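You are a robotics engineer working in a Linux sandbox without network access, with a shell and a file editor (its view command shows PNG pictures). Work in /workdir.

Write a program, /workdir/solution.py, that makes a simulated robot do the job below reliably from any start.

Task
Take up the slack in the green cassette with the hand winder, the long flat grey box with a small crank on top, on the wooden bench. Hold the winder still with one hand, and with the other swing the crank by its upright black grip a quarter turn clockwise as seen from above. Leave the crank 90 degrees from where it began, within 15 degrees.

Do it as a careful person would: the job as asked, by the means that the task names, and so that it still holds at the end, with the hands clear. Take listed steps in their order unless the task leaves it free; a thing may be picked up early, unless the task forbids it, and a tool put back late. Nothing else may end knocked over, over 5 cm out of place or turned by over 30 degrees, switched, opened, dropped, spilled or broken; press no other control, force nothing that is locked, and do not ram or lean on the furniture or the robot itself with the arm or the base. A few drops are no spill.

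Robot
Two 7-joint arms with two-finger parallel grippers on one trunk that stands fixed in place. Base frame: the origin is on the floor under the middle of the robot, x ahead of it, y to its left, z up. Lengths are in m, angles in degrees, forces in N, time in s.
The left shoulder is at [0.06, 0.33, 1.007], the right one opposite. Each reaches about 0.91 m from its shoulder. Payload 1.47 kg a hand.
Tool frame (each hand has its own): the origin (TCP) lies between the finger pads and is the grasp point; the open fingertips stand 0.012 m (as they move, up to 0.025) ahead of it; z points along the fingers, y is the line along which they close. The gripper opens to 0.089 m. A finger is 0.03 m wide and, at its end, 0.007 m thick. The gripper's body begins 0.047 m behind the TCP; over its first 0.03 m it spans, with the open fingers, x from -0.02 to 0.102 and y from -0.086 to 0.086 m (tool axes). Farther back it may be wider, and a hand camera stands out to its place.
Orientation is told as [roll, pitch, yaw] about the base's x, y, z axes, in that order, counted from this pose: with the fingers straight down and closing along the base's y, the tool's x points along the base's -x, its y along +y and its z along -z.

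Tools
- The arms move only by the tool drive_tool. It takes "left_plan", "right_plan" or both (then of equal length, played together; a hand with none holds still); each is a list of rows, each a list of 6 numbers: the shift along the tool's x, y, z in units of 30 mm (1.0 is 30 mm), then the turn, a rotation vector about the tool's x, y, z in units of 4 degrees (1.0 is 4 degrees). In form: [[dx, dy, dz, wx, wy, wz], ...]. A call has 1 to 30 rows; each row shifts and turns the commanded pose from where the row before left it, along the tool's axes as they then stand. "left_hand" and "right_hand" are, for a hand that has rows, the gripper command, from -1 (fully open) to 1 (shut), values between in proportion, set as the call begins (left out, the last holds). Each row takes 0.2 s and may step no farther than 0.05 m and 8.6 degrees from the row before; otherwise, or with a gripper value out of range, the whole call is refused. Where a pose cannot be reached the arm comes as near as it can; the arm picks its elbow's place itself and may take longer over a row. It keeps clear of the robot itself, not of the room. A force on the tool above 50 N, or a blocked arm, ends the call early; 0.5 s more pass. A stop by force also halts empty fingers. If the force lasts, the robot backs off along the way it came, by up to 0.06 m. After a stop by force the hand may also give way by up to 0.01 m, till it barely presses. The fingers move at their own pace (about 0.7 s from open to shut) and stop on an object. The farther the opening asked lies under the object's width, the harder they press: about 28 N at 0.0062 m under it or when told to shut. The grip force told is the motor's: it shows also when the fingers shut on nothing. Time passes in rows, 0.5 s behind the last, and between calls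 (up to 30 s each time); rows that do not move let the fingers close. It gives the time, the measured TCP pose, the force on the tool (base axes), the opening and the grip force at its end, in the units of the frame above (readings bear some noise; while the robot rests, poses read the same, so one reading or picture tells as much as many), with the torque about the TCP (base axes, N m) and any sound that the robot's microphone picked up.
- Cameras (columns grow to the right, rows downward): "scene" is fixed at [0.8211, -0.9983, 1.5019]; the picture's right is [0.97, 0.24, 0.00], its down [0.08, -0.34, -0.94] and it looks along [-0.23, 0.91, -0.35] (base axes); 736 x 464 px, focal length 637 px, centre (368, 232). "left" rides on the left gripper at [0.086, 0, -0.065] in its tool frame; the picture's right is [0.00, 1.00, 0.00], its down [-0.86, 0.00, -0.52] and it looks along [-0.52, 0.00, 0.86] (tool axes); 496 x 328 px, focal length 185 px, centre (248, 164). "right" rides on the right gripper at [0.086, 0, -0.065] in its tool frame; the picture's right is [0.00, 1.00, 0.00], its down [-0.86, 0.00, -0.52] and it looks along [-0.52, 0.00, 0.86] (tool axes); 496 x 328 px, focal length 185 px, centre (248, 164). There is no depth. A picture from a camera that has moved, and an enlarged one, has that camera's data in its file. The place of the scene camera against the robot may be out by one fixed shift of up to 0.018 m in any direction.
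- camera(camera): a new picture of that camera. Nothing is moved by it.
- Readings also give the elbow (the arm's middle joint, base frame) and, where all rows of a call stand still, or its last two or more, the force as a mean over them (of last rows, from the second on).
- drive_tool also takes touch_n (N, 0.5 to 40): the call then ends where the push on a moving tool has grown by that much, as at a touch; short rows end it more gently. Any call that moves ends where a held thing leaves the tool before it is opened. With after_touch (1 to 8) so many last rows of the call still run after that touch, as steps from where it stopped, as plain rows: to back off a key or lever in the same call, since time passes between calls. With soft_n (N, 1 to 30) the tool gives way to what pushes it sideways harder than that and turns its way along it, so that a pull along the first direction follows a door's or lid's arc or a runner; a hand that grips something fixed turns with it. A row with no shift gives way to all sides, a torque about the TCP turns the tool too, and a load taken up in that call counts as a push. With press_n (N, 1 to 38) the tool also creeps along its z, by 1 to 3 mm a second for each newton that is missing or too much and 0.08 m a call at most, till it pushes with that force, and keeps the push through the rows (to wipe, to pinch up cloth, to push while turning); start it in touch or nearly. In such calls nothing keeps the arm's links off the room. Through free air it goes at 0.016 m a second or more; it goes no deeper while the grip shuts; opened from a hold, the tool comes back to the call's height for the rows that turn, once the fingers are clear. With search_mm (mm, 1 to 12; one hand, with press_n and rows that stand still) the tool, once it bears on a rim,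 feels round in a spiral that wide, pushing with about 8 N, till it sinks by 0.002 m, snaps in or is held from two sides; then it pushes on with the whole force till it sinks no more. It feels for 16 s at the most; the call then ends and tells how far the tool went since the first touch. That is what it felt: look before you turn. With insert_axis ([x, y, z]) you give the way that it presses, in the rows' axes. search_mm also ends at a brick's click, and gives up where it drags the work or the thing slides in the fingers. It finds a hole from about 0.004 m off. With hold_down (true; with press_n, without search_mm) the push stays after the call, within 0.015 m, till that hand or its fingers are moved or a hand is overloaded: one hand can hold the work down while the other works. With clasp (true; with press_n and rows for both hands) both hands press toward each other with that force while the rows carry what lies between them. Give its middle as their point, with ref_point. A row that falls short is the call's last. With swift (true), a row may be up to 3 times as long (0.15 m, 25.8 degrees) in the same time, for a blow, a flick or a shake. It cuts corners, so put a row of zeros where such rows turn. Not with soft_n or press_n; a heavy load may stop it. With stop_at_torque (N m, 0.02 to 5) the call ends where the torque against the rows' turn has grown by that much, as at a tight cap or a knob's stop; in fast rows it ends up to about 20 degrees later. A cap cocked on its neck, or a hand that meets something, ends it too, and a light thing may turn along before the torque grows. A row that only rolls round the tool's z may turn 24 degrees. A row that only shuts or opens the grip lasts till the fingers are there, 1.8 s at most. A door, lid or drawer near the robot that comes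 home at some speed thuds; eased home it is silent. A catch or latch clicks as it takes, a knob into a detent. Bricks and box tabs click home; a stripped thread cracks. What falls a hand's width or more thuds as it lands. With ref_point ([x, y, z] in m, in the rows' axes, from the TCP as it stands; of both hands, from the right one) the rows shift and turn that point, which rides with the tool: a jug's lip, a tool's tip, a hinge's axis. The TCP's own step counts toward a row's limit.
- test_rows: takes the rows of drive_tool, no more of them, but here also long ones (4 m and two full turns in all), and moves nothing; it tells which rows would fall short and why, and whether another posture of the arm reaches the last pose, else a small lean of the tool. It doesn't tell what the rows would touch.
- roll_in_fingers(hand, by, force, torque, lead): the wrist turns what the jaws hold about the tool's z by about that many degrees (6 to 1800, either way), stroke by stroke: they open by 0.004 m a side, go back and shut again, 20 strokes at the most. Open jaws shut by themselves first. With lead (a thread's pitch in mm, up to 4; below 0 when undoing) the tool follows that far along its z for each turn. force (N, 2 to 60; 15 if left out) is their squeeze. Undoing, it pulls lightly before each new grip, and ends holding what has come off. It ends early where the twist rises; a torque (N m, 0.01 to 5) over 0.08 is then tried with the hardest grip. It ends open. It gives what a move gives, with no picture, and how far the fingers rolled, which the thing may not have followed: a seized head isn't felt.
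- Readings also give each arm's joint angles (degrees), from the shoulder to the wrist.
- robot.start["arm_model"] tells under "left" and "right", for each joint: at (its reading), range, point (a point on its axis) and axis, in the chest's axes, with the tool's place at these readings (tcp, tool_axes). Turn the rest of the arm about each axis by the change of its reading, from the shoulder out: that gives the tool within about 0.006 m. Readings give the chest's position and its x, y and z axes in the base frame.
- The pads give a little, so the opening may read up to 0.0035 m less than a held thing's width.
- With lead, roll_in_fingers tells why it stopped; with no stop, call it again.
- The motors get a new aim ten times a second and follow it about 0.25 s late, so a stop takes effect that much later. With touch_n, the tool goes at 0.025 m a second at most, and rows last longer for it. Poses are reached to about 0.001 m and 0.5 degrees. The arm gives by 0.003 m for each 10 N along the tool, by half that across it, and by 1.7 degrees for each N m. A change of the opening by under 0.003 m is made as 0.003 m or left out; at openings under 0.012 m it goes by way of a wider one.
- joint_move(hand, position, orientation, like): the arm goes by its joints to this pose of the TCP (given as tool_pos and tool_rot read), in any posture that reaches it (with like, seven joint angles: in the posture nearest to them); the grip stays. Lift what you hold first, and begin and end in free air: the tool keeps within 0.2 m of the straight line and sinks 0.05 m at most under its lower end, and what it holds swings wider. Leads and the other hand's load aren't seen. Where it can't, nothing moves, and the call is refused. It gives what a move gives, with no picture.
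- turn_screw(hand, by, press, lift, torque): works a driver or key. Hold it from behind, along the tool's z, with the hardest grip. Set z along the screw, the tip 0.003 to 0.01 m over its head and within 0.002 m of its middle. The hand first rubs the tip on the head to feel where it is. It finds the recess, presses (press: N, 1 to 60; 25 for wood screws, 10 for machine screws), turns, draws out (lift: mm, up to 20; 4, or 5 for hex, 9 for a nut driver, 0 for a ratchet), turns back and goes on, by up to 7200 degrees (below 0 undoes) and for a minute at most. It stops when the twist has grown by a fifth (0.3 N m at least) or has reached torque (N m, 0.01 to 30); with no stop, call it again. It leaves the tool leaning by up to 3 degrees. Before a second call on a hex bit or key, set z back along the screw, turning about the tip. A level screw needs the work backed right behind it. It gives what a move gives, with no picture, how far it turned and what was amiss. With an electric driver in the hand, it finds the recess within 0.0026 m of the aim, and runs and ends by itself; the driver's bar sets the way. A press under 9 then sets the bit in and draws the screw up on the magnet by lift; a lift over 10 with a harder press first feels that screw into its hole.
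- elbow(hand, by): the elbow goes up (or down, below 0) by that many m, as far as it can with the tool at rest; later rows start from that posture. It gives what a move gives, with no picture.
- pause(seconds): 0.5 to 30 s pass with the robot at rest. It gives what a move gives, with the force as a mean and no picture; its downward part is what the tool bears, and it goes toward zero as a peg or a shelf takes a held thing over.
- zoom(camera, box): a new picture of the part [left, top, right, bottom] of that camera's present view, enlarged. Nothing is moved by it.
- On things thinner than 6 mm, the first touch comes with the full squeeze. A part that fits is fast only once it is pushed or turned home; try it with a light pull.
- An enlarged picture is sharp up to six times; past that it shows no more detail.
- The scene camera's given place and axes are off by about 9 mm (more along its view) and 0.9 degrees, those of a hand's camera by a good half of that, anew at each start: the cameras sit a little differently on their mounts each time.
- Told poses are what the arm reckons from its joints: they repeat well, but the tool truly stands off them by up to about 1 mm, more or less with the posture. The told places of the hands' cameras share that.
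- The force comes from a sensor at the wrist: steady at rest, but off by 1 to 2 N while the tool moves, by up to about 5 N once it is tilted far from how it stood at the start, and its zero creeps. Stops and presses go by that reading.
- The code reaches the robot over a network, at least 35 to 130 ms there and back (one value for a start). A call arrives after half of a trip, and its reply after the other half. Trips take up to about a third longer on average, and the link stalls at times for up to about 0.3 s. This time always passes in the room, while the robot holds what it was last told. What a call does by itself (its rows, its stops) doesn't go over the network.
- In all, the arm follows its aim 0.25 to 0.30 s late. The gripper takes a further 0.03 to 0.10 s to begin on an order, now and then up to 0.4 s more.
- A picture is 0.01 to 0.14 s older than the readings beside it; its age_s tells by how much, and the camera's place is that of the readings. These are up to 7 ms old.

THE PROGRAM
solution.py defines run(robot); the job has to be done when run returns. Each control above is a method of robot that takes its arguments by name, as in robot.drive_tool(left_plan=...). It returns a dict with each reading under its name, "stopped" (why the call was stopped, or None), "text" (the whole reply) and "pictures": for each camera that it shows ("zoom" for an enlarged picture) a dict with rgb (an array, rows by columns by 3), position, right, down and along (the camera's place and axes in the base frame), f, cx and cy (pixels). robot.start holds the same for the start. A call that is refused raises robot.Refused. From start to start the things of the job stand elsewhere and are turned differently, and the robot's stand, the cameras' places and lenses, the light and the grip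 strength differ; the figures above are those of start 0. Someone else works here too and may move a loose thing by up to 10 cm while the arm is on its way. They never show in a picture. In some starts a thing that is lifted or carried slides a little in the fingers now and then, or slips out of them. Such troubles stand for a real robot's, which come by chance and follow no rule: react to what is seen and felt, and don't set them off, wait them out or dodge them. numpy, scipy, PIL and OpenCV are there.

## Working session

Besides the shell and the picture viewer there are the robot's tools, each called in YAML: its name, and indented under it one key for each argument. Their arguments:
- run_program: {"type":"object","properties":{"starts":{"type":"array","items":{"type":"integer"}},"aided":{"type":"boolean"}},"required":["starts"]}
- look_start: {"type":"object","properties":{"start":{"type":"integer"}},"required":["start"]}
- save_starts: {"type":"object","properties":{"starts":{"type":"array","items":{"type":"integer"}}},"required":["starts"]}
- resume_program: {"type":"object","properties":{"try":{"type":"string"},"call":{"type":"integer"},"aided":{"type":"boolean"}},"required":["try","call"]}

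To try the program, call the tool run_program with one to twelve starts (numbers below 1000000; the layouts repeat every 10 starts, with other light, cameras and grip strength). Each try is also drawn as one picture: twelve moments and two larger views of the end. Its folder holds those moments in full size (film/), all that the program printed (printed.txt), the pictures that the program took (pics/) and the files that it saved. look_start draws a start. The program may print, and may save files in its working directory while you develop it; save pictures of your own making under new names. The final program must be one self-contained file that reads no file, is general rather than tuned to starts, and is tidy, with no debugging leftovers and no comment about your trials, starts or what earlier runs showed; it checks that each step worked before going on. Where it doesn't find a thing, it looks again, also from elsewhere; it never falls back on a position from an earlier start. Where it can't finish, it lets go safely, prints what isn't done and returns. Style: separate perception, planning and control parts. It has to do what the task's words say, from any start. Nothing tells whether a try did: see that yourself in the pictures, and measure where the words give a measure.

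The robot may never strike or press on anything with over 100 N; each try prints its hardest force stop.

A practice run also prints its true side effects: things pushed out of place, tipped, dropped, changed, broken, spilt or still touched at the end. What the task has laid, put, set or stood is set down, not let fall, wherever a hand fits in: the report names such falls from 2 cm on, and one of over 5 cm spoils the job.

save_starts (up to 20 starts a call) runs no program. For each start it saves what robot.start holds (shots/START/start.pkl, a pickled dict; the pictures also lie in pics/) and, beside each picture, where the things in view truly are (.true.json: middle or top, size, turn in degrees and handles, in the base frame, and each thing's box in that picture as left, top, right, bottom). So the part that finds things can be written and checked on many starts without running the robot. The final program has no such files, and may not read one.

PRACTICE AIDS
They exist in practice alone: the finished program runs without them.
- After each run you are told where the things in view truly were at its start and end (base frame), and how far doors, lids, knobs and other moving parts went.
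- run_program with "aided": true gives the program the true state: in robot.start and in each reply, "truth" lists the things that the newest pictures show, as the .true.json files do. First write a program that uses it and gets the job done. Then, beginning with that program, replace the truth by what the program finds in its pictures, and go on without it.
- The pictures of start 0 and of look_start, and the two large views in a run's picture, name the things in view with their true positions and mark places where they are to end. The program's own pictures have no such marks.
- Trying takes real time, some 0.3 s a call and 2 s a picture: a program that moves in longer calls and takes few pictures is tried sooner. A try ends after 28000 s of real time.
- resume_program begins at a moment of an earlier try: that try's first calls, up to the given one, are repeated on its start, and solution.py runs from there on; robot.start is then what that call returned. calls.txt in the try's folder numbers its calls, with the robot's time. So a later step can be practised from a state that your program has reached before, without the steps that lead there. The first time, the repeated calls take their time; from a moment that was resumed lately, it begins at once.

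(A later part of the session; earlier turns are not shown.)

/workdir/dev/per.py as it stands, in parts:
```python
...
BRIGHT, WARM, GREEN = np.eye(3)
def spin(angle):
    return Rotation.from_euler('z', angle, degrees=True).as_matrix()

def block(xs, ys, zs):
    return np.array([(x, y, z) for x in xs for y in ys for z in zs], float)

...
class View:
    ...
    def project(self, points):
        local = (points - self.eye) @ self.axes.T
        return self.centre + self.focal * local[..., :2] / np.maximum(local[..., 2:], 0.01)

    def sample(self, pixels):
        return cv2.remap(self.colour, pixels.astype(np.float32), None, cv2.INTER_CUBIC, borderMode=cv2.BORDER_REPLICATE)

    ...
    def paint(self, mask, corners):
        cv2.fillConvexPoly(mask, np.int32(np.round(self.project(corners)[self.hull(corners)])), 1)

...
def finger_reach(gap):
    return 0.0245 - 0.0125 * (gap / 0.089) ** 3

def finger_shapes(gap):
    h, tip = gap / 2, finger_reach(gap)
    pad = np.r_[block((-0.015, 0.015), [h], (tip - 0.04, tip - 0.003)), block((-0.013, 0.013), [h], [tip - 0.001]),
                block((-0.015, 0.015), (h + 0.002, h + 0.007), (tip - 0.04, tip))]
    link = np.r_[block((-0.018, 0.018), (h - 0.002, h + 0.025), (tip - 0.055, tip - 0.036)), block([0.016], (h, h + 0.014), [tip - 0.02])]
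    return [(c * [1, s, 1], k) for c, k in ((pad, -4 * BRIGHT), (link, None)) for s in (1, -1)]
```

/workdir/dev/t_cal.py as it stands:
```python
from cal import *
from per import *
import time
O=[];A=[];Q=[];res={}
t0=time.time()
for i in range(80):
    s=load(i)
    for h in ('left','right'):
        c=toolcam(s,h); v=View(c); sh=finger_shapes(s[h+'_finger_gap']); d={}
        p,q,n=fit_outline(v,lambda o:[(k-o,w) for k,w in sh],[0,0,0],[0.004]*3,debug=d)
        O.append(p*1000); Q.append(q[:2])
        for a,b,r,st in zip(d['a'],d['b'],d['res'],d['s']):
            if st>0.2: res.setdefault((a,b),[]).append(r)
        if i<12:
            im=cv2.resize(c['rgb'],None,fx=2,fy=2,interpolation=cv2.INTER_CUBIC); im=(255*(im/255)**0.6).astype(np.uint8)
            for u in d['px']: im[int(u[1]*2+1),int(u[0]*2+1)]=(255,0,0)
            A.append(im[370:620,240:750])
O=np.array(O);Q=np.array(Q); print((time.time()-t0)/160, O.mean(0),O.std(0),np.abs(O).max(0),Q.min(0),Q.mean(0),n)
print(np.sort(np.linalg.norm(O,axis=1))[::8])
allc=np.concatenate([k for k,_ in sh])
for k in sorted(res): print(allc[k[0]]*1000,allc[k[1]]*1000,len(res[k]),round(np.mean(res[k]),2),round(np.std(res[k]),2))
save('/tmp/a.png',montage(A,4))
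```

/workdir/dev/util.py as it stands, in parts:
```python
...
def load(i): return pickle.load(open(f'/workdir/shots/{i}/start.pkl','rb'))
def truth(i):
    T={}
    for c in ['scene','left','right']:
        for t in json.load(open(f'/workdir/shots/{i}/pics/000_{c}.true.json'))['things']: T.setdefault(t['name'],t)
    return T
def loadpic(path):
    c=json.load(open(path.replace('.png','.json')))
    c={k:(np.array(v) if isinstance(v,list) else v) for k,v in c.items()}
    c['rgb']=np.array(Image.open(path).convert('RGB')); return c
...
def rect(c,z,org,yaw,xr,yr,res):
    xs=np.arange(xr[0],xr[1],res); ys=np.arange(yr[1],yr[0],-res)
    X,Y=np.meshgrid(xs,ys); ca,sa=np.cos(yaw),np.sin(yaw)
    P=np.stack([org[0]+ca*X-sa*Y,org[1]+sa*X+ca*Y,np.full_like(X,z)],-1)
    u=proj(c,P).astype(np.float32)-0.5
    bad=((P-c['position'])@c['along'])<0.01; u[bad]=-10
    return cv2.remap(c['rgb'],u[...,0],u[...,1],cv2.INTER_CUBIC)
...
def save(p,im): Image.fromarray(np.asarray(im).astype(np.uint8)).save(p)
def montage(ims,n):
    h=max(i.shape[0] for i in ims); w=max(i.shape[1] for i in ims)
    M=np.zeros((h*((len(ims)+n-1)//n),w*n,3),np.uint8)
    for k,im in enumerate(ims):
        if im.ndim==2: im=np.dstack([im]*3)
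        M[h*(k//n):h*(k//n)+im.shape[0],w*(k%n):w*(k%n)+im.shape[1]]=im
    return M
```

View /tmp/a.png

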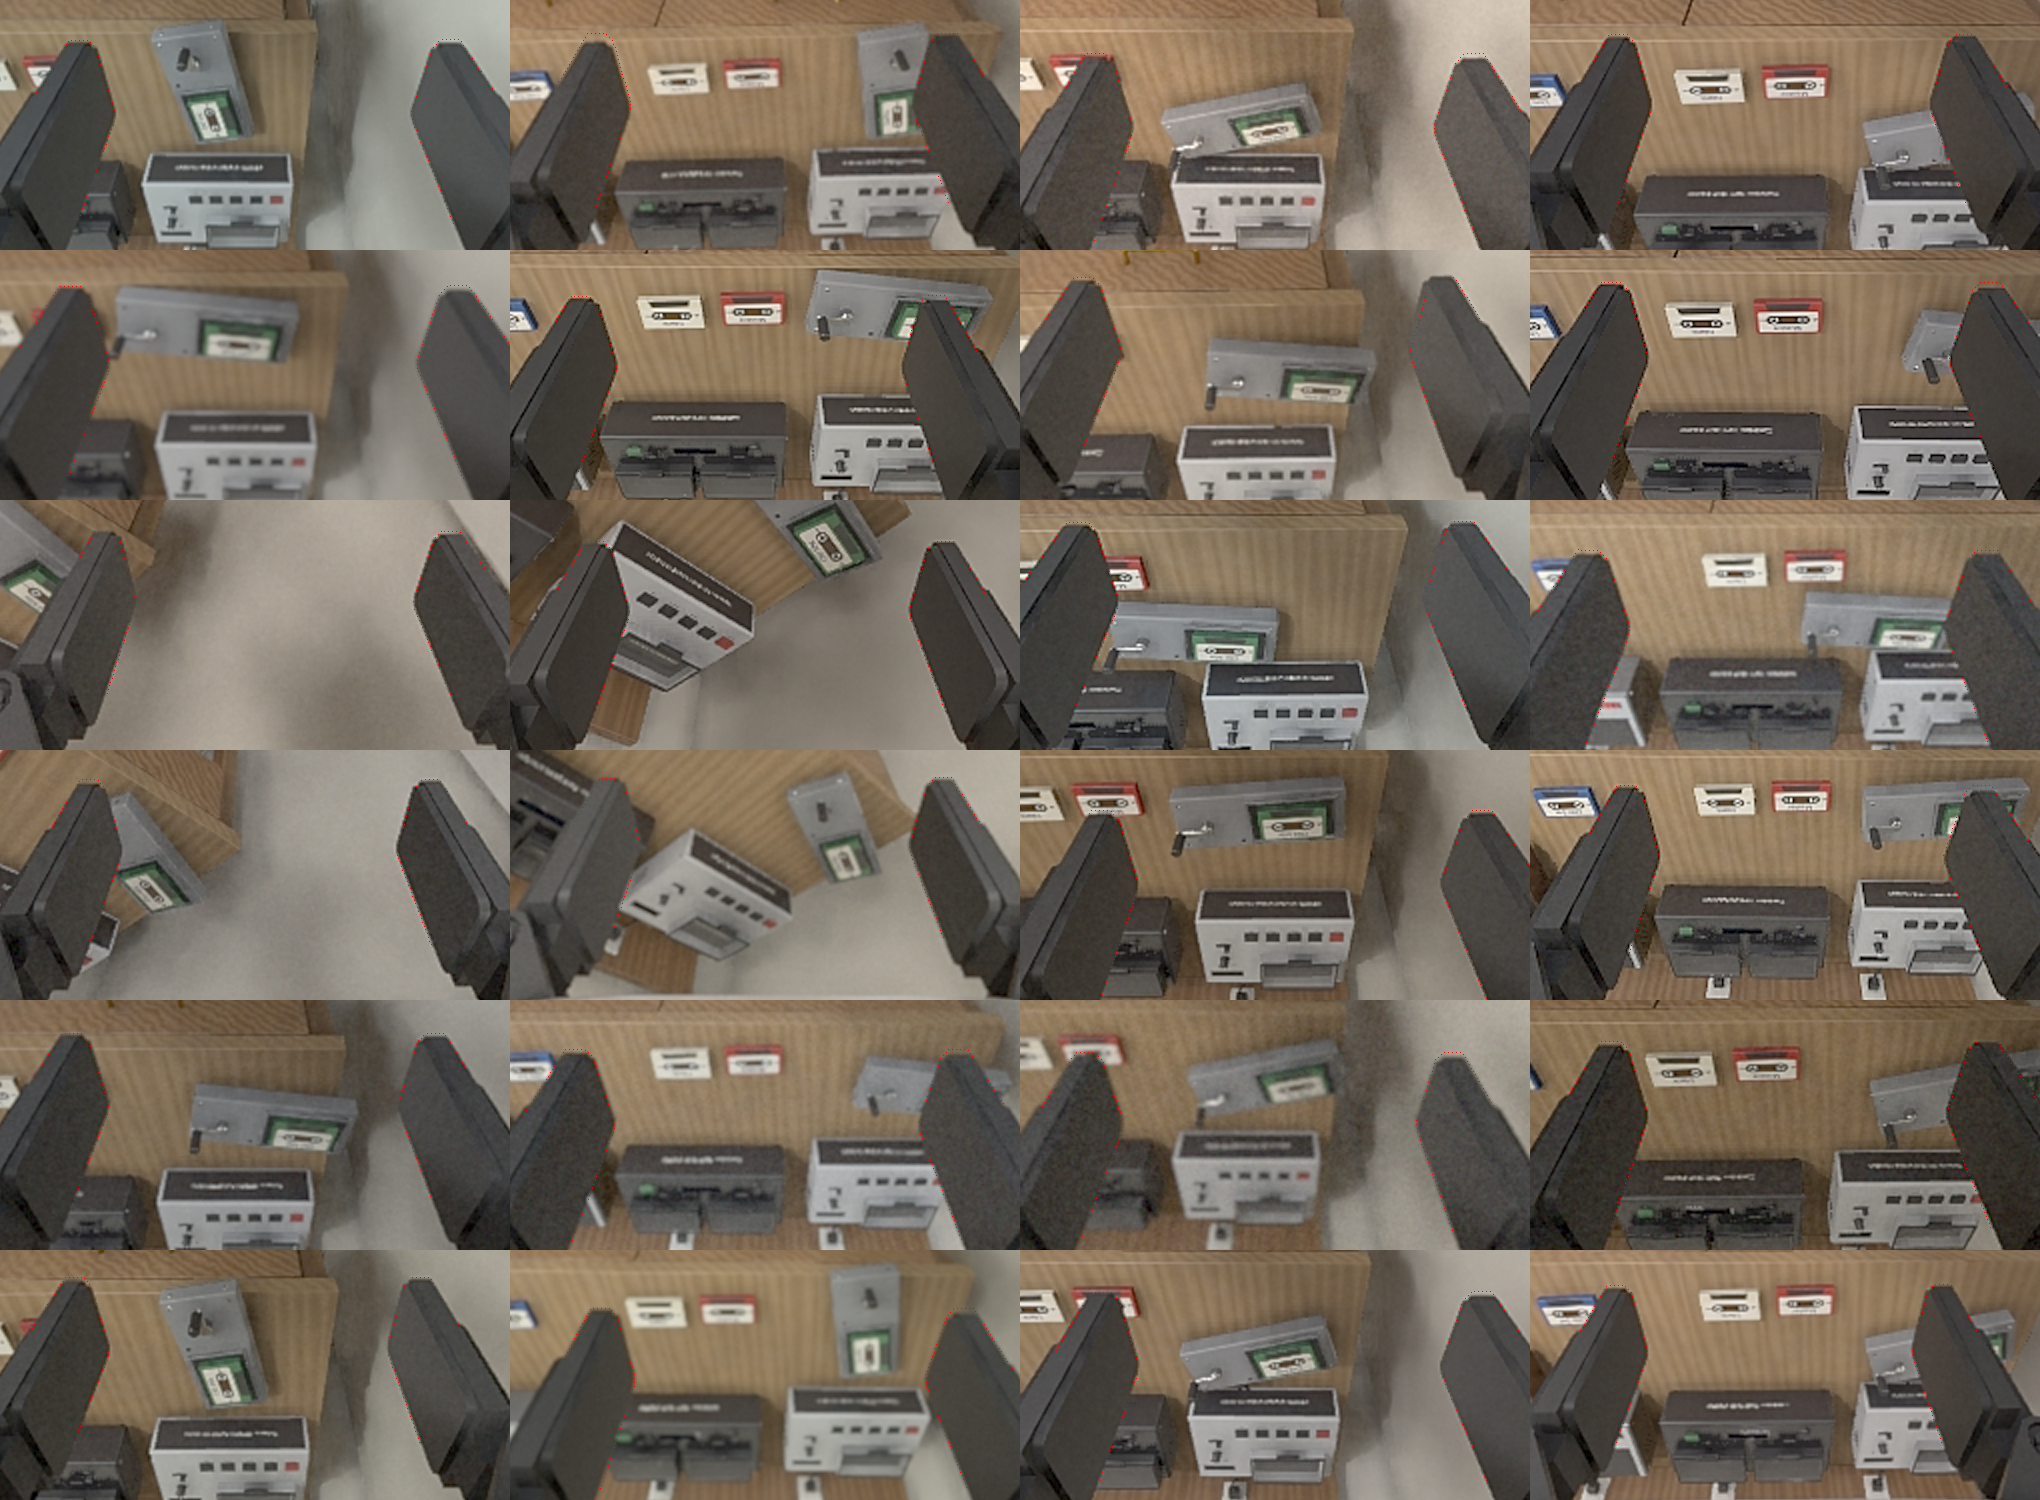

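```bash
cd /workdir/dev; python - <<'E'
s=open('per.py').read()
i=s.index('def finger_shapes')
s=s[:i]+'''def finger_shapes(gap):
    h, tip = gap / 2, finger_reach(gap)
    side = [(0.015, -0.04), (0.015, -0.003), (0.0141, -0.0009), (0.012, 0.0)]
    layers = [(0.0, -0.0004), (0.002, 0.0), (0.007, 0.0)]
    pad = np.array([(s * x, h + y, tip + z + dz) for x, z in side for y, dz in layers for s in (1, -1)])
    link = np.r_[block((-0.018, 0.018), (h - 0.002, h + 0.025), (tip - 0.055, tip - 0.036)), block([0.016], (h, h + 0.014), [tip - 0.017])]
    return [(c * [1, s, 1], k) for c, k in ((pad, -4 * BRIGHT), (link, None)) for s in (1, -1)]
'''
open('per.py','w').write(s)
E
python t_cal.py
cat > t_coarse.py <<'E'
from util import *
from per import *
np.set_printoptions(precision=2,suppress=True,linewidth=170)
for cam in ('scene','left'):
  A=[]
  for i in range(80):
    s=load(i); T=truth(i)['hand winder']; c=s['pictures'][cam]
    A.append(rect(c,0.89,T['centre'],np.radians(T['yaw']),(-0.2,0.2),(-0.13,0.13),0.002))
  save(f'/tmp/{cam}.png',montage(A[:20]+[np.median(A,0).astype(np.uint8)],7))
save('/tmp/a.png',np.clip(1.5*np.vstack([np.array(Image.open(f'/tmp/{c}.png')) for c in ('scene','left')]),0,255))
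c=loadpic('/workdir/runs/008_start9/pics/012_right.png'); v=View(c)
for name,p in dict(wood=(0,-0.09,0.0),grey=(0.04,-0.02,0),floor=(0.006,0,0),green=(-0.09,-0.022,0.012),label=(-0.08,0.022,0.012),win=(-0.05,0.003,0.012),grip=(0.118,0,0.059)).items():
    P=np.array([0.79,0.171,0.885])+spin(-75)@p; print(name,v.sample(v.project(P)[None,None])[0,0])
E
python t_coarse.py
```

```text
0.05097848623991012 [-0.97  0.12  0.4 ] [3.67 3.32 4.84] [12.82 10.89 12.36] [0.12 0.05] [0.61 0.51] [54 53  0  0]
[ 0.74  2.43  2.73  3.22  3.6   3.88  4.43  4.79  5.1   5.34  5.88  6.59  7.03  7.4   7.87  8.27  8.96  9.48 10.49 11.55]
[-15.    44.35 -28.27] [-15.    44.35   8.73] 3539 0.16 0.43
[-15.    44.35   8.73] [-14.1   44.35  10.83] 298 0.16 0.31
[15.   51.35  9.13] [ 15.    51.35 -27.87] 1683 -0.03 0.41
[14.1  44.35 10.83] [14.1  46.35 11.23] 249 -0.17 0.88
[-14.1   44.35  10.83] [-12.    44.35  11.73] 264 0.06 0.39
[14.1  46.35 11.23] [14.1  51.35 11.23] 701 0.47 0.57
[14.1  51.35 11.23] [15.   51.35  9.13] 201 0.18 0.47
[12.   44.35 11.73] [14.1  44.35 10.83] 169 -0.73 0.73
[-12.    44.35  11.73] [12.   44.35 11.73] 2208 -0.11 0.45
[ 15.   -51.35 -27.87] [ 15.   -51.35   9.13] 1550 -0.01 0.45
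[-15.   -44.35   8.73] [-15.   -44.35 -28.27] 2713 0.17 0.45
[ 15.   -51.35   9.13] [ 14.1  -51.35  11.23] 194 0.19 0.45
[ 14.1  -44.35  10.83] [ 12.   -44.35  11.73] 160 -0.67 0.7
[-14.1  -44.35  10.83] [-15.   -44.35   8.73] 289 0.15 0.26
[ 14.1  -46.35  11.23] [ 14.1  -44.35  10.83] 246 0.02 0.9
[ 14.1  -51.35  11.23] [ 14.1  -46.35  11.23] 686 0.55 0.6
[ 12.   -44.35  11.73] [-12.   -44.35  11.73] 2219 -0.08 0.49
[-12.   -44.35  11.73] [-14.1  -44.35  10.83] 244 0.08 0.37
wood [0.63 0.7  0.04]
grey [0.79 0.18 0.01]
floor [ 0.09  0.16 -0.09]
green [0.58 0.16 0.59]
label [1.88 0.23 0.08]
win [ 0.56  0.6  -0.07]
grip [0.28 0.27 0.07]
```

View /tmp/a.png

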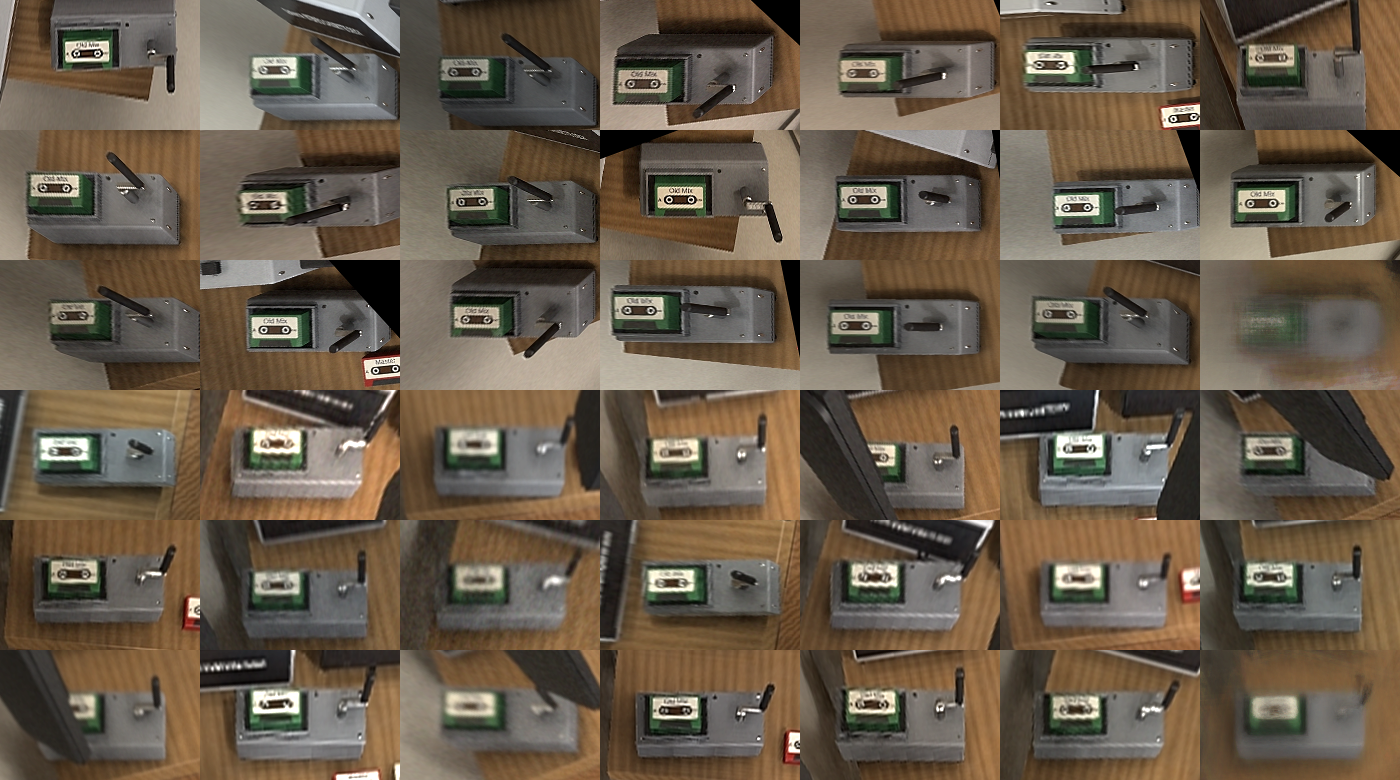

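```bash
cd /workdir/dev; cat >> per.py <<'E'

CELL = 0.004

def top_view(view, origin, yaw, height, half):
    ticks = np.arange(-half, half, CELL)
    x, y = np.meshgrid(ticks, ticks)
    points = np.dstack([x, y, np.zeros_like(x)]) @ spin(yaw).T + [origin[0], origin[1], height]
    pixels = view.project(points)
    seen = ((pixels > 0) & (pixels < view.size - 1)).all(2)
    return points, view.sample(pixels), seen

def winder_pattern():
    x, y = np.meshgrid(np.arange(-37, 38) * CELL, np.arange(-18, 19) * CELL)
    pattern = np.tile(np.float32([0.9, 0.55, 0.0]), x.shape + (1,))
    for cx, cy, hx, hy, colour in ((0, 0, 0.13, 0.055, (0.9, 0.1, 0.0)), (-0.05, 0, 0.062, 0.04, (0.2, 0.1, 0.0)),
                                   (-0.05, 0, 0.05, 0.032, (0.6, 0.1, 0.55)), (-0.05, 0.007, 0.044, 0.021, (2.0, 0.2, 0.08)),
                                   (-0.05, 0.003, 0.032, 0.008, (0.8, 0.3, 0.0))):
        pattern[(abs(x - cx) <= hx) & (abs(y - cy) <= hy)] = colour
    return pattern

def soften(colour):
    return cv2.GaussianBlur(np.float32(np.dstack([0.3 * np.log(np.maximum(colour[..., 0], 0) + 0.3), 0.8 * colour[..., 1], 2.0 * colour[..., 2]])), (0, 0), 1.0)

def search_winder(view, origin, height, half):
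    pattern = soften(winder_pattern())
    rows, cols = pattern.shape[:2]
    best = (-1.0, None)
    for yaw in range(0, 180, 6):
        points, colour, seen = top_view(view, origin, yaw, height, half)
        colour[~seen] = (1.0, 0.4, 0.0)
        colour = soften(colour)
        for flip in (1, -1):
            match = cv2.matchTemplate(colour, pattern[::flip, ::flip].copy(), cv2.TM_CCOEFF_NORMED)
            match[~seen[rows // 2:-(rows // 2), cols // 2:-(cols // 2)]] = -1
            _, score, _, (col, row) = cv2.minMaxLoc(match)
            if score > best[0]:
                best = (score, np.r_[points[row + rows // 2, col + cols // 2], yaw + 90 * (1 - flip)])
    return best
E
cat > t_coarse.py <<'E'
from util import *
from per import *
import time
np.set_printoptions(precision=2,suppress=True,linewidth=170)
t0=time.time()
for i in range(40):
    s=load(i); T=truth(i)['hand winder']; out=[]
    for cam in ('scene','left','right'):
        sc,w=search_winder(View(s['pictures'][cam]),(0.65,0),0.893,0.75)
        out.append((sc,np.linalg.norm(w[:2]-T['centre'][:2]),(w[3]-T['yaw']+180)%360-180))
    print(i,' | '.join('%.2f %.3f %4.0f'%o for o in out),'BAD' if max(out)[1]>0.05 else '')
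print((time.time()-t0)/120)
E
python t_coarse.py
```

```text
0 0.68 0.095    2 | 0.74 0.007   -4 | 0.67 0.008    2 
1 0.65 0.033    1 | 0.75 0.003   -5 | 0.52 0.537 -125 
2 0.65 0.029    7 | 0.77 0.005    1 | 0.59 0.006    1 
3 0.63 0.138  175 | 0.76 0.013    1 | 0.48 0.599 -107 
4 0.58 0.009    4 | 0.50 0.023   -8 | 0.78 0.006   -2 
5 0.66 0.021   -2 | 0.74 0.014   -2 | 0.70 0.010   -2 
6 0.77 0.013    2 | 0.65 0.005    2 | 0.71 0.012   -4 
7 0.66 0.019    1 | 0.78 0.007    1 | 0.51 0.007    1 
8 0.55 0.090  177 | 0.77 0.022   -3 | 0.52 0.655   87 
9 0.62 0.032   -3 | 0.76 0.009   -3 | 0.48 0.650   57 
10 0.70 0.059    2 | 0.74 0.008    2 | 0.75 0.009    2 
11 0.68 0.013    1 | 0.76 0.011   -5 | 0.48 0.560   61 
12 0.63 0.035    1 | 0.80 0.009   -5 | 0.72 0.002    1 
13 0.64 0.113 -179 | 0.76 0.009   -5 | 0.50 0.633   85 
14 0.62 0.021   -2 | 0.53 0.006   -2 | 0.74 0.002   -2 
15 0.63 0.018    4 | 0.76 0.001   -2 | 0.60 0.025   -8 
16 0.68 0.083  176 | 0.68 0.005   -4 | 0.71 0.014   -4 
17 0.62 0.047    1 | 0.78 0.009   -5 | 0.56 0.004    1 
18 0.64 0.018   -3 | 0.77 0.005   -3 | 0.47 0.652   87 
19 0.62 0.009    3 | 0.78 0.008   -3 | 0.51 0.661   63 
20 0.65 0.095  176 | 0.77 0.017   -4 | 0.72 0.008    2 
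21 0.69 0.043    1 | 0.74 0.021   -5 | 0.55 0.537 -125 
22 0.62 0.014    1 | 0.78 0.007    1 | 0.59 0.014   -5 
23 0.66 0.012    1 | 0.77 0.009   -5 | 0.50 0.030  -23 
24 0.68 0.034   -2 | 0.56 0.032   -8 | 0.75 0.008   -2 
25 0.69 0.019    4 | 0.76 0.012   -2 | 0.72 0.009   -2 
26 0.79 0.017    2 | 0.73 0.026   -4 | 0.68 0.026    2 
27 0.69 0.025    1 | 0.80 0.009   -5 | 0.68 0.006    1 
28 0.66 0.072  177 | 0.75 0.003   -3 | 0.53 0.638  -99 
29 0.63 0.008   -3 | 0.77 0.016   -3 | 0.52 0.652   63 
30 0.68 0.116  176 | 0.78 0.022   -4 | 0.50 0.091  176 
31 0.66 0.033   -5 | 0.75 0.028   -5 | 0.53 0.583   61 
32 0.64 0.093  175 | 0.78 0.003    1 | 0.58 0.020   -5 
33 0.64 0.008    1 | 0.77 0.001    1 | 0.60 0.016  -11 
34 0.63 0.003   -2 | 0.51 0.006   -2 | 0.79 0.009   -2 
35 0.65 0.005   -2 | 0.75 0.004   -2 | 0.67 0.016   -2 
36 0.75 0.026    2 | 0.72 0.010   -4 | 0.71 0.011   -4 
37 0.68 0.022    1 | 0.80 0.005   -5 | 0.56 0.031   -5 
38 0.65 0.114  177 | 0.77 0.014   -3 | 0.47 0.638   87 
39 0.61 0.023   -3 | 0.77 0.003   -3 | 0.49 0.629   63 
1.2854043940703075
```

```bash
cd /workdir/dev; cat > t_room.py <<'E'
from util import *
from per import *
np.set_printoptions(precision=3,suppress=True,linewidth=170)
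things={}
for i in range(80):
    for k,t in truth(i).items(): things.setdefault(i%10,{}).setdefault(k,t)
BENCH={}
for L in range(10):
    d=things[L]['cassette deck']; yaw=d['yaw']+90 if abs(d['yaw']+90)<50 else d['yaw']
    corner=np.array(d['centre'])+spin(yaw)@[-0.41,0.165,0]; corner[2]=0.85; BENCH[L]=np.r_[corner,yaw]
    loc=lambda t:(spin(-yaw)@(np.array(t['centre'])-corner))
    print(L,d['centre'],d['yaw'],corner,'winder',loc(things[L]['hand winder']),things[L]['hand winder']['yaw']-yaw,'robot',spin(-yaw)@-corner)
    if L in (0,4,9):
        for k,t in things[L].items():
            if 'size' in t: print('      ',k,loc(t),t['size'],t['yaw']-yaw)
pickle.dump((BENCH,things),open('bench.pkl','wb'))
E
python t_room.py
```

```text
Traceback (most recent call last):
  File "/workdir/dev/t_room.py", line 9, in <module>
    d=things[L]['cassette deck']; yaw=d['yaw']+90 if abs(d['yaw']+90)<50 else d['yaw']
      ~~~~~~~~~^^^^^^^^^^^^^^^^^
KeyError: 'cassette deck'
```

```bash
cd /workdir/dev; cat > /tmp/m.py <<'E'
import sys; sys.path.insert(0,'/workdir/dev')
from util import *
things={}
for i in range(80):
    for k,t in truth(i).items(): things.setdefault(i%10,{}).setdefault(k,t)
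for L in range(10):
    print(L,[(k,t['centre'],t.get('yaw')) for k,t in things[L].items() if k in('cassette deck','deck play button','deck record button','deck stop button','deck lid') or 'dupl' in k and 'size' in t])
print(things[9].keys())
E
python /tmp/m.py
```

```text
0 []
1 []
2 []
3 []
4 []
5 []
6 []
7 []
8 []
9 []
dict_keys(['hand winder', 'winder crank'])
```

```bash
cd /workdir/dev; cat > arm.py <<'E'
import numpy as np
from scipy.spatial.transform import Rotation
from per import *

UP = np.array([0.0, 0.0, 1.0])
FINGERS_DOWN = np.diag([-1.0, 1.0, -1.0])
FULL_GAP = 0.0888

LINK_BALLS = np.array([
    (2, 0, -0.075, 0.0, 0.062), (2, 0, -0.075, 0.10, 0.062), (2, 0, 0, 0.12, 0.058), (2, 0, 0, 0.19, 0.052),
    (3, 0.025, 0, 0.245, 0.055), (3, 0.0525, -0.015, 0.293, 0.058),
    (4, 0.0525, 0.07, 0.293, 0.058), (4, 0.015, 0.075, 0.33, 0.055), (4, -0.025, 0.07, 0.365, 0.055),
    (4, -0.025, 0, 0.365, 0.055), (4, -0.025, 0.01, 0.43, 0.052),
    (5, -0.025, 0, 0.49, 0.05), (5, -0.025, 0, 0.54, 0.048), (5, -0.025, 0.05, 0.575, 0.045), (5, -0.025, 0.055, 0.6355, 0.05),
    (6, -0.025, -0.015, 0.6355, 0.05), (6, -0.101, 0, 0.625, 0.052), (6, -0.06, -0.015, 0.665, 0.045), (6, -0.101, 0, 0.68, 0.045)])

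def hand_balls(gap):
    h, tip = gap / 2, finger_reach(gap)
    balls = [(0, 0, -0.155, 0.045), (0, 0, -0.08, 0.032), (-0.045, 0, -0.095, 0.025), (-0.045, 0, -0.115, 0.025),
             (0.086, 0, -0.068, 0.022), (0.06, 0, -0.098, 0.014)]
    for y, z, r in ((0.02, -0.12, 0.04), (0.033, -0.085, 0.032), (0.047 + h / 2, -0.062, 0.018),
                    (h + 0.02, tip - 0.056, 0.019), (h + 0.008, tip - 0.035, 0.016), (h + 0.004, tip - 0.013, 0.016)):
        balls += [(0, y, z, r), (0, -y, z, r)]
    return np.array(balls)

def aim(heading, tilt):
    angles = np.stack(np.broadcast_arrays(heading, 180 - np.asarray(tilt, float), 180.0), -1)
    return Rotation.from_euler('ZYZ', angles, degrees=True).as_matrix()

def tool_pose(reading, hand):
    turn = Rotation.from_euler('xyz', reading[hand + '_tool_rot'], degrees=True).as_matrix()
    return np.array(reading[hand + '_tool_pos']), turn @ FINGERS_DOWN

class Arm:
    def __init__(self, start, hand):
        model = start['arm_model'][hand]
        chest, origin = np.array(start['chest axes']), np.array(start['chest position'])
        self.side = 1 if hand == 'left' else -1
        self.home = np.radians(model['at'])
        self.low, self.high = (np.radians(model['range']) + [0.05, -0.05]).T
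        self.low[3] = np.radians(34)
        self.points = np.array(model['point']) @ chest + origin
        self.shoulder = self.points[1]
        axes = np.array(model['axis']) @ chest
        self.axes = axes / np.linalg.norm(axes, axis=1, keepdims=True)
        self.tcp = np.array(model['tcp']) @ chest + origin
        self.tool = Rotation.from_matrix((np.array(model['tool_axes']) @ chest).T).as_matrix()
        self.link = LINK_BALLS[:, 0].astype(int) - 1
        turns, shifts = self.frames(np.zeros((1, 7)))
        upright = self.shoulder + LINK_BALLS[:, 1:4] * [1, self.side, 1]
        self.link_balls = np.einsum('kji,kj->ki', turns[0, self.link], upright - shifts[0, self.link])

    def frames(self, joints):
        turn, shift = np.eye(3), np.zeros(3)
        turns, shifts = [], []
        for axis, point, angle in zip(self.axes, self.points, (joints - self.home).T):
            pivot = turn @ point + shift
            turn = turn @ Rotation.from_rotvec(angle[:, None] * axis).as_matrix()
            shift = pivot - turn @ point
            turns.append(turn)
            shifts.append(shift)
        return np.stack(turns, 1), np.stack(shifts, 1)

    def pose(self, joints):
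        turns, shifts = self.frames(joints)
        return turns[:, 6] @ self.tcp + shifts[:, 6], turns[:, 6] @ self.tool

    def balls(self, joints, gap):
        turns, shifts = self.frames(joints)
        hand = hand_balls(gap)
        link = np.r_[self.link, [6] * len(hand)]
        rest = np.r_[self.link_balls, self.tcp + hand[:, :3] @ self.tool.T]
        return np.einsum('nkij,kj->nki', turns[:, link], rest) + shifts[:, link], np.r_[LINK_BALLS[:, 4], hand[:, 3]]

    def solve(self, place, turn, joints, steps=6, keep_swivel=False):
        for _ in range(steps):
            turns, shifts = self.frames(joints)
            tcp = turns[:, 6] @ self.tcp + shifts[:, 6]
            twist = Rotation.from_matrix(turn @ (turns[:, 6] @ self.tool).transpose(0, 2, 1)).as_rotvec()
            error = np.c_[place - tcp, 0.25 * twist]
            axes = np.einsum('nkij,kj->nki', turns, self.axes)
            pivots = np.einsum('nkij,kj->nki', turns, self.points) + shifts
            jacobian = np.concatenate([np.cross(axes, tcp[:, None] - pivots), 0.25 * axes], 2)
            if keep_swivel:
                jacobian[:, 2] = 0
            damping = np.eye(7) * (1e-6 + 0.3 * (error ** 2).sum(1))[:, None, None]
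            step = np.linalg.solve(jacobian @ jacobian.transpose(0, 2, 1) + damping, jacobian @ error[..., None])[..., 0]
            step /= np.maximum(1, np.abs(step).max(1, keepdims=True) / 0.3)
            joints = np.clip(joints + step, self.low, self.high)
        return joints, np.linalg.norm(error, axis=1) < 0.001

    def posture(self, place, turn, swivel):
        seed = np.tile(np.radians([0.0, 30, 0, 90, 0, 30, 0]), (len(place), 1))
        seed[:, 2] = np.radians(swivel)
        way = place - self.shoulder
        seed[:, 0] = -np.arctan2(way[:, 1], way[:, 0]) * self.axes[0, 2] * -1 - seed[:, 2] * 0.8
        return self.solve(place, turn, seed, 30, keep_swivel=True)
E
cat > /tmp/m.py <<'E'
import sys; sys.path.insert(0,'/workdir/dev')
from util import *
from arm import *
np.set_printoptions(precision=2,suppress=True,linewidth=170)
s=load(9)
for h in ('left','right'):
    a=Arm(s,h); print(a.axes[0],np.degrees(a.low),np.degrees(a.high),a.shoulder)
    for q in ([0,30,0,90,0,30,0],[20,30,0,90,0,30,0],[0,30,20,90,0,30,0]):
        p,R=a.pose(np.radians([q])); print(q,p,R[0][:,2])
a=Arm(s,'right')
q=np.radians([[25.2, 57.1, 0.8, 56.2, 37.9, 23.0, -48.8]]); p0,R0=a.pose(q); piv=np.array([0.809,0.094,0])
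for k in range(3,31,3):
    q,ok=a.solve(piv+(p0-piv)@spin(-k).T,spin(-k)@R0,q,3)
    if k%15==0: print(np.degrees(q),ok)
print('[37.0, 54.3, -13.9, 64.8, 36.0, 13.6, -27.3] [52.3, 57.9, -36.2, 67.7, 33.0, 14.3, 0.8]')
q=np.radians([[25.2, 57.1, 0.8, 56.2, 37.9, 23.0, -48.8]])
for k in (15,30):
    q,ok=a.solve(piv+(p0-piv)@spin(-k).T,spin(-k)@R0,q,6);print(np.degrees(q),ok)
a=Arm(s,'left')
q=np.radians([[59.0, 20.9, -51.9, 108.2, 32.9, 26.2, -21.5]]); p,R=a.pose(np.radians([[47.5, 30.0, -40.9, 103.3, 43.1, 22.5, -29.2]]))
print(np.degrees(a.solve(p,R,q)[0]),[47.5, 30.0, -40.9, 103.3, 43.1, 22.5, -29.2])
E
python /tmp/m.py
```

```text
[ 0.  0. -1.] [-172.14 -113.14 -172.14   34.   -172.14  -92.14 -172.14] [172.14 115.14 172.14 178.14 172.14 175.14 172.14] [0.06 0.33 1.01]
[0, 30, 0, 90, 0, 30, 0] [[0.78 0.33 0.95]] [ 0.5  -0.   -0.87]
[20, 30, 0, 90, 0, 30, 0] [[0.73 0.08 0.95]] [ 0.47 -0.17 -0.87]
[0, 30, 20, 90, 0, 30, 0] [[0.74 0.11 0.97]] [ 0.45 -0.3  -0.84]
[0. 0. 1.] [-172.14 -113.14 -172.14   34.   -172.14  -92.14 -172.14] [172.14 115.14 172.14 178.14 172.14 175.14 172.14] [ 0.06 -0.33  1.01]
[0, 30, 0, 90, 0, 30, 0] [[ 0.78 -0.33  0.95]] [ 0.5  -0.   -0.87]
[20, 30, 0, 90, 0, 30, 0] [[ 0.73 -0.08  0.95]] [ 0.47  0.17 -0.87]
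[0, 30, 20, 90, 0, 30, 0] [[ 0.74 -0.11  0.97]] [ 0.45  0.3  -0.84]
[[ 37.15  54.1  -14.18  65.17  36.15  13.57 -27.31]] [ True]
[[ 52.39  57.91 -36.57  67.75  33.24  14.74   0.64]] [ True]
[37.0, 54.3, -13.9, 64.8, 36.0, 13.6, -27.3] [52.3, 57.9, -36.2, 67.7, 33.0, 14.3, 0.8]
[[ 37.05  54.08 -14.03  65.2   35.9   13.52 -27.17]] [ True]
[[ 52.38  57.91 -36.57  67.75  33.24  14.74   0.64]] [ True]
[[ 48.13  30.3  -41.69 103.2   43.93  22.79 -29.7 ]] [47.5, 30.0, -40.9, 103.3, 43.1, 22.5, -29.2]
```

```bash
cd /workdir/dev; cat >> per.py <<'E'

def place_in(frame, points):
    return np.asarray(points, float) @ spin(frame[3]).T + frame[:3]

def seen_from(frame, points):
    return (points - frame[:3]) @ spin(frame[3])

BODY_HEIGHT = 0.035

def find_bench(view, winder):
    height = winder[2] - BODY_HEIGHT
    hidden = np.zeros(view.size[::-1], np.uint8)
    for corners in view.covers + [place_in(winder, block((-0.135, 0.135), (-0.06, 0.06), (-BODY_HEIGHT, 0.005)))]:
        view.paint(hidden, corners)
    def warmth(points):
        return view.sample(view.project(place_in(winder, points))[None])[0, :, 1]
    grey = np.median(warmth(block((0.03, 0.05, 0.07), (-0.03, 0.03), [0])))
    wood = np.percentile(warmth(block(np.linspace(-0.15, 0.17, 17), (-0.1, -0.08, 0.08, 0.1), [-BODY_HEIGHT])), 70)
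    best = (-np.inf, None)
    for yaw in np.arange(-70, 70.1, 1.0):
        points, colour, seen = top_view(view, winder, yaw, height, 0.4)
        seen &= cv2.remap(hidden, view.project(points).astype(np.float32), None, cv2.INTER_NEAREST) == 0
        seen &= np.linalg.norm(points[..., :2] - winder[:2], axis=2) < 0.4
        vote = seen * np.clip(6 * ((colour[..., 1] - grey) / max(wood - grey, 0.1) - 0.6), -0.4, 1)
        total = vote[:, ::-1].cumsum(0).cumsum(1)[:, ::-1]
        middle = len(total) // 2
        row, col = np.unravel_index(np.argmax(total[middle:, :middle]), (middle, middle))
        if total[middle + row, col] > best[0]:
            best = (total[middle + row, col], np.r_[points[middle + row, col], yaw])
    return best[1]
E
cat > t_bench.py <<'E'
from util import *
from arm import *
np.set_printoptions(precision=3,suppress=True,linewidth=170)
def handview(s,h):
    v=View(s['pictures'][h]); p,R=tool_pose(s,h); v.covers=[k@R.T+p for k,_ in finger_shapes(s[h+'_finger_gap'])]; return v
for L in range(10):
  for i in range(L,40,10):
    s=load(i); T=truth(i)['hand winder']; w=np.r_[T['centre'][:2],0.885,T['yaw']]
    print(i,[find_bench(handview(s,h),w)[[0,1,3]] for h in ('left','right')],find_bench(View(s['pictures']['scene']),w)[[0,1,3]])
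E
time python t_bench.py
```

```text
0 [array([0.462, 0.296, 1.   ]), array([  0.702,   0.342, -45.   ])] [  0.695   0.138 -16.   ]
10 [array([  0.888,   0.383, -70.   ]), array([  0.752,   0.365, -50.   ])] [0.645 0.293 0.   ]
20 [array([0.466, 0.284, 1.   ]), array([  0.72 ,   0.355, -48.   ])] [0.649 0.285 0.   ]
30 [array([  0.853,   0.383, -70.   ]), array([  0.703,   0.332, -43.   ])] [0.669 0.313 0.   ]
1 [array([  0.86 ,   0.379, -70.   ]), array([  0.701,   0.33 , -41.   ])] [  0.68    0.266 -21.   ]
11 [array([  0.851,   0.368, -70.   ]), array([  0.706,   0.31 , -42.   ])] [0.639 0.298 0.   ]
21 [array([  0.834,   0.357, -70.   ]), array([  0.699,   0.342, -40.   ])] [  0.727   0.355 -41.   ]
31 [array([  0.834,   0.357, -70.   ]), array([  0.696,   0.326, -45.   ])] [0.639 0.27  0.   ]
2 [array([0.461, 0.297, 1.   ]), array([  0.727,   0.341, -44.   ])] [  0.901   0.296 -70.   ]
12 [array([0.453, 0.289, 0.   ]), array([  0.77 ,   0.368, -50.   ])] [0.623 0.266 2.   ]
22 [array([0.469, 0.297, 0.   ]), array([  0.695,   0.297, -42.   ])] [ 0.669  0.306 -1.   ]
32 [array([0.457, 0.293, 1.   ]), array([  0.736,   0.349, -48.   ])] [ 0.406  0.018 35.   ]
3 [array([  0.893,   0.435, -70.   ]), array([  0.684,   0.389, -39.   ])] [0.626 0.397 0.   ]
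13 [array([  0.904,   0.439, -70.   ]), array([  0.723,   0.396, -46.   ])] [0.64  0.363 1.   ]
23 [array([  0.903,   0.455, -70.   ]), array([  0.72 ,   0.395, -45.   ])] [  0.685   0.357 -30.   ]
33 [array([  0.903,   0.443, -70.   ]), array([  0.72 ,   0.388, -43.   ])] [ 0.664  0.351 -1.   ]
4 [array([  0.459,  -0.085, -45.   ]), array([  0.671,  -0.195, -55.   ])] [  0.629  -0.204 -45.   ]
14 [array([  0.362,  -0.095, -26.   ]), array([  0.673,  -0.197, -53.   ])] [  0.718  -0.202 -70.   ]
24 [array([  0.524,  -0.115, -70.   ]), array([  0.691,  -0.196, -61.   ])] [  0.655  -0.233 -50.   ]
34 [array([  0.347,  -0.085, -25.   ]), array([  0.683,  -0.21 , -58.   ])] [  0.643  -0.21  -46.   ]
5 [array([  0.885,   0.382, -70.   ]), array([  0.807,   0.343, -69.   ])] [0.655 0.336 0.   ]
15 [array([  0.896,   0.374, -70.   ]), array([  0.789,   0.318, -70.   ])] [0.651 0.284 0.   ]
25 [array([  0.882,   0.377, -70.   ]), array([  0.817,   0.345, -70.   ])] [0.637 0.316 1.   ]
35 [array([  0.89 ,   0.367, -70.   ]), array([  0.787,   0.334, -70.   ])] [ 0.652  0.296 -1.   ]
6 [array([  0.709,   0.232, -50.   ]), array([  0.831,   0.096, -63.   ])] [  0.656   0.341 -48.   ]
16 [array([  0.79 ,   0.186, -61.   ]), array([  0.841,   0.081, -64.   ])] [  0.926   0.001 -70.   ]
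26 [array([  0.809,   0.16 , -69.   ]), array([  0.855,   0.056, -70.   ])] [  0.707   0.281 -49.   ]
36 [array([  0.839,   0.157, -70.   ]), array([  0.839,   0.085, -64.   ])] [  0.727   0.324 -70.   ]
7 [array([0.449, 0.357, 0.   ]), array([  0.672,   0.4  , -43.   ])] [  0.861   0.383 -65.   ]
17 [array([0.453, 0.353, 0.   ]), array([  0.684,   0.409, -44.   ])] [ 0.625  0.414 -1.   ]
27 [array([0.446, 0.349, 1.   ]), array([  0.621,   0.342, -35.   ])] [ 0.612  0.327 -1.   ]
37 [array([0.457, 0.361, 0.   ]), array([  0.622,   0.361, -40.   ])] [0.582 0.339 1.   ]
8 [array([  0.856,   0.422, -70.   ]), array([  0.757,   0.421, -48.   ])] [0.636 0.334 1.   ]
18 [array([  0.911,   0.447, -70.   ]), array([  0.722,   0.403, -43.   ])] [0.65  0.369 0.   ]
28 [array([  0.903,   0.444, -70.   ]), array([  0.706,   0.383, -41.   ])] [0.666 0.317 0.   ]
38 [array([  0.892,   0.44 , -70.   ]), array([  0.7  ,   0.393, -41.   ])] [0.662 0.365 0.   ]
9 [array([  0.889,   0.383, -70.   ]), array([  0.669,   0.317, -40.   ])] [ 0.641  0.282 -1.   ]
19 [array([  0.891,   0.388, -70.   ]), array([  0.73,   0.35, -43.  ])] [ 0.657  0.313 -1.   ]
29 [array([  0.882,   0.389, -70.   ]), array([  0.77 ,   0.366, -50.   ])] [0.651 0.307 0.   ]
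39 [array([  0.9  ,   0.399, -70.   ]), array([  0.786,   0.373, -52.   ])] [0.635 0.307 0.   ]
real	1m50.677s
user	1m50.139s
sys	0m0.245s
```

```bash
cd /workdir/dev; python - <<'E'
s=open('arm.py').read()
s=s.replace("seed[:, 0] = -np.arctan2(way[:, 1], way[:, 0]) * self.axes[0, 2] * -1 - seed[:, 2] * 0.8","seed[:, 0] = -self.side * np.arctan2(way[:, 1], way[:, 0]) - 0.6 * seed[:, 2]")
open('arm.py','w').write(s)
E
cat > plan.py <<'E'
import itertools
from scipy.spatial.distance import cdist
from arm import *

CAMERA_MOUNT = np.array([0.086, 0.0, -0.065])

def combinations(*choices):
    return np.array(list(itertools.product(*choices))).T

def bearing(way):
    return np.degrees(np.arctan2(way[..., 1], way[..., 0]))

def box_distance(points, frame, low, high):
    local = seen_from(frame, points)
    outside = np.maximum(np.subtract(low, local), local - high)
    return np.linalg.norm(np.maximum(outside, 0), axis=-1) + np.minimum(outside.max(-1), 0)

def room_boxes(bench):
    return [(bench, (-0.03, -3, -1), (1, 0, 0)), (bench, (0.29, -3, 0), (1, 0, 0.11)), (bench, (-0.48, 0.125, -1), (2, 0.3, 2))]

def winder_boxes(winder):
    return [(winder, (-0.13, -0.055, -0.04), (0.13, 0.055, 0.012)), (winder, (0.035, -0.046, 0), (0.126, 0.046, 0.06))]

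def box_clearance(balls, boxes):
    centres, radii = balls
    return np.min([(box_distance(centres, *box) - radii).min(-1) for box in boxes], axis=0)

def arm_clearance(balls, others):
    (centres, radii), (other_centres, other_radii) = balls, others
    gaps = cdist(centres.reshape(-1, 3), other_centres.reshape(-1, 3)).reshape(centres.shape[:2] + other_centres.shape[:2])
    return ((gaps - other_radii).min(3) - radii[:, None]).min(1)

def plan_route(arm, start, goal, gap, boxes, other):
    random = np.random.default_rng(0)
    blend = np.linspace(0, 1, 13)[1:, None]
    def clearance(joints):
        balls = arm.balls(joints, gap)
        return np.minimum(box_clearance(balls, boxes), arm_clearance(balls, other)[:, 0])
    def judge(vias):
        stops = np.concatenate([np.tile(start, (len(vias), 1, 1)), vias, np.tile(goal, (len(vias), 1, 1))], 1)
        legs = np.diff(stops, axis=1)
        room = clearance((stops[:, :3, None] + legs[:, :, None] * blend).reshape(-1, 7)).reshape(len(vias), 3, -1)
        length = np.linalg.norm(legs * [1, 1, 0.7, 0.7, 0.3, 0.3, 0.15], axis=2)
        tight = (np.maximum(0, 1 - room / 0.06) ** 2).mean(2)
        return (length * (1 + 15 * tight)).sum(1) + 30 * np.maximum(0, 0.03 - room.min((1, 2))), room.min((1, 2))
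    best = start + (goal - start) * np.array([[1 / 3], [2 / 3]])
    for scale in (0.35, 0.3, 0.2, 0.2, 0.12, 0.12, 0.08, 0.05):
        if judge(best[None])[1][0] > 0.05:
            break
        vias = np.clip(best + random.normal(0, scale, (100, 2, 7)) * (random.random((100, 2, 7)) < 0.6), arm.low, arm.high)
        vias[0] = best
        best = vias[np.argmin(judge(vias)[0])]
    return [*best, goal], judge(best[None])[1][0], clearance(start[None])[0]

def plan_survey(arm, target, height=0.3):
    tilt, extra, swivel = combinations((30, 35, 40, 45, 50, 55, 60), (0.0, 0.04, 0.08, 0.15), (10, 30))
    heading = bearing(target - arm.shoulder)
    short = height * np.tan(np.radians(tilt - 30)) + extra
    turn = aim(heading, tilt)
    place = target + height * UP - short[:, None] * spin(heading)[:, 0] - turn @ CAMERA_MOUNT
    joints, reached = arm.posture(place, turn, swivel)
    reached &= joints[:, 3] > np.radians(40)
    return joints[reached][np.argmin((short + 0.3 * extra + 1e-4 * swivel)[reached])] if reached.any() else None
E
cat > ../solution.py <<'E'
import sys; sys.path.insert(0,'/workdir/dev')
from plan import *
import pickle
def run(robot):
    s=robot.start
    sc,w=max((search_winder(View(s['pictures'][c]),(0.65,0),0.893,0.75) for c in ('left','right','scene')),key=lambda r:r[0])
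    w[2]=0.885
    A={h:Arm(s,h) for h in ('left','right')}; q={h:np.radians(s[h+'_joint angles']) for h in A}
    goal=plan_survey(A['right'],w[:3])
    route,c,c0=plan_route(A['right'],q['right'],goal,FULL_GAP,[(np.r_[0.45,0,w[2],0],(0,-2,-1),(2,2,0.08))],A['left'].balls(q['left'][None],FULL_GAP))
    print(sc,w,np.degrees(route).round(),c,c0)
    for j in route:
        p,R=A['right'].pose(j[None])
        r=robot.joint_move(hand='right',position=p[0].tolist(),orientation=Rotation.from_matrix(R[0]@FINGERS_DOWN).as_euler('xyz',degrees=True).tolist(),like=np.degrees(j).tolist())
        print(r['time_s'],r['right_joint angles'],r['stopped'])
    r=robot.camera(camera='right')
    pickle.dump((s,r),open('survey.pkl','wb'))
E
cat > /tmp/m.py <<'E'
import sys; sys.path.insert(0,'/workdir/dev')
from util import *
from plan import *
import time
np.set_printoptions(precision=2,suppress=True,linewidth=170)
for i in range(10):
    s=load(i); T=truth(i)['hand winder']; w=np.r_[T['centre'][:2],0.885,T['yaw']]
    A={h:Arm(s,h) for h in ('left','right')}; q={h:np.radians(s[h+'_joint angles']) for h in A}
    t0=time.time(); goal=plan_survey(A['right'],w[:3])
    route,c,c0=plan_route(A['right'],q['right'],goal,FULL_GAP,[(np.r_[0.45,0,w[2],0],(0,-2,-1),(2,2,0.08))],A['left'].balls(q['left'][None],FULL_GAP))
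    p,R=A['right'].pose(goal[None])
    print(i,np.degrees(goal).round(),p,np.degrees(np.arccos(-R[0,2,2])).round(),round(c,3),round(c0,3),round(time.time()-t0,2))
E
python /tmp/m.py
```

```text
0 [27. 36. 10. 63. -8. 47.  4.] [[0.7  0.09 1.08]] 35.0 0.058 0.137 0.02
1 [ 24.  41.  10.  62. -10.  33.   5.] [[0.76 0.07 1.08]] 45.0 0.083 0.157 0.02
2 [26. 32. 10. 66. -7. 53.  3.] [[0.68 0.07 1.09]] 30.0 0.055 0.105 0.02
3 [ 33.  45.  10.  54. -11.  36.   5.] [[0.71 0.18 1.08]] 45.0 0.085 0.125 0.02
4 [-15. -16.  10. 125.   5.  40.  -3.] [[ 0.57 -0.37  1.09]] 30.0 0.106 0.186 0.02
5 [17. 46. 10. 46. -9. 54.  3.] [[ 0.8  -0.04  1.08]] 35.0 0.102 0.122 0.16
6 [14. 38. 10. 56. -8. 56.  3.] [[ 0.77 -0.07  1.09]] 30.0 0.056 0.157 0.1
7 [32. 39. 10. 54. -8. 57.  3.] [[0.66 0.13 1.09]] 30.0 0.106 0.115 0.13
8 [ 33.  49.  10.  48. -11.  39.   4.] [[0.71 0.18 1.08]] 45.0 0.052 0.115 0.02
9 [ 29.  44.  10.  53. -10.  44.   4.] [[0.72 0.13 1.08]] 40.0 0.076 0.12 0.02
```

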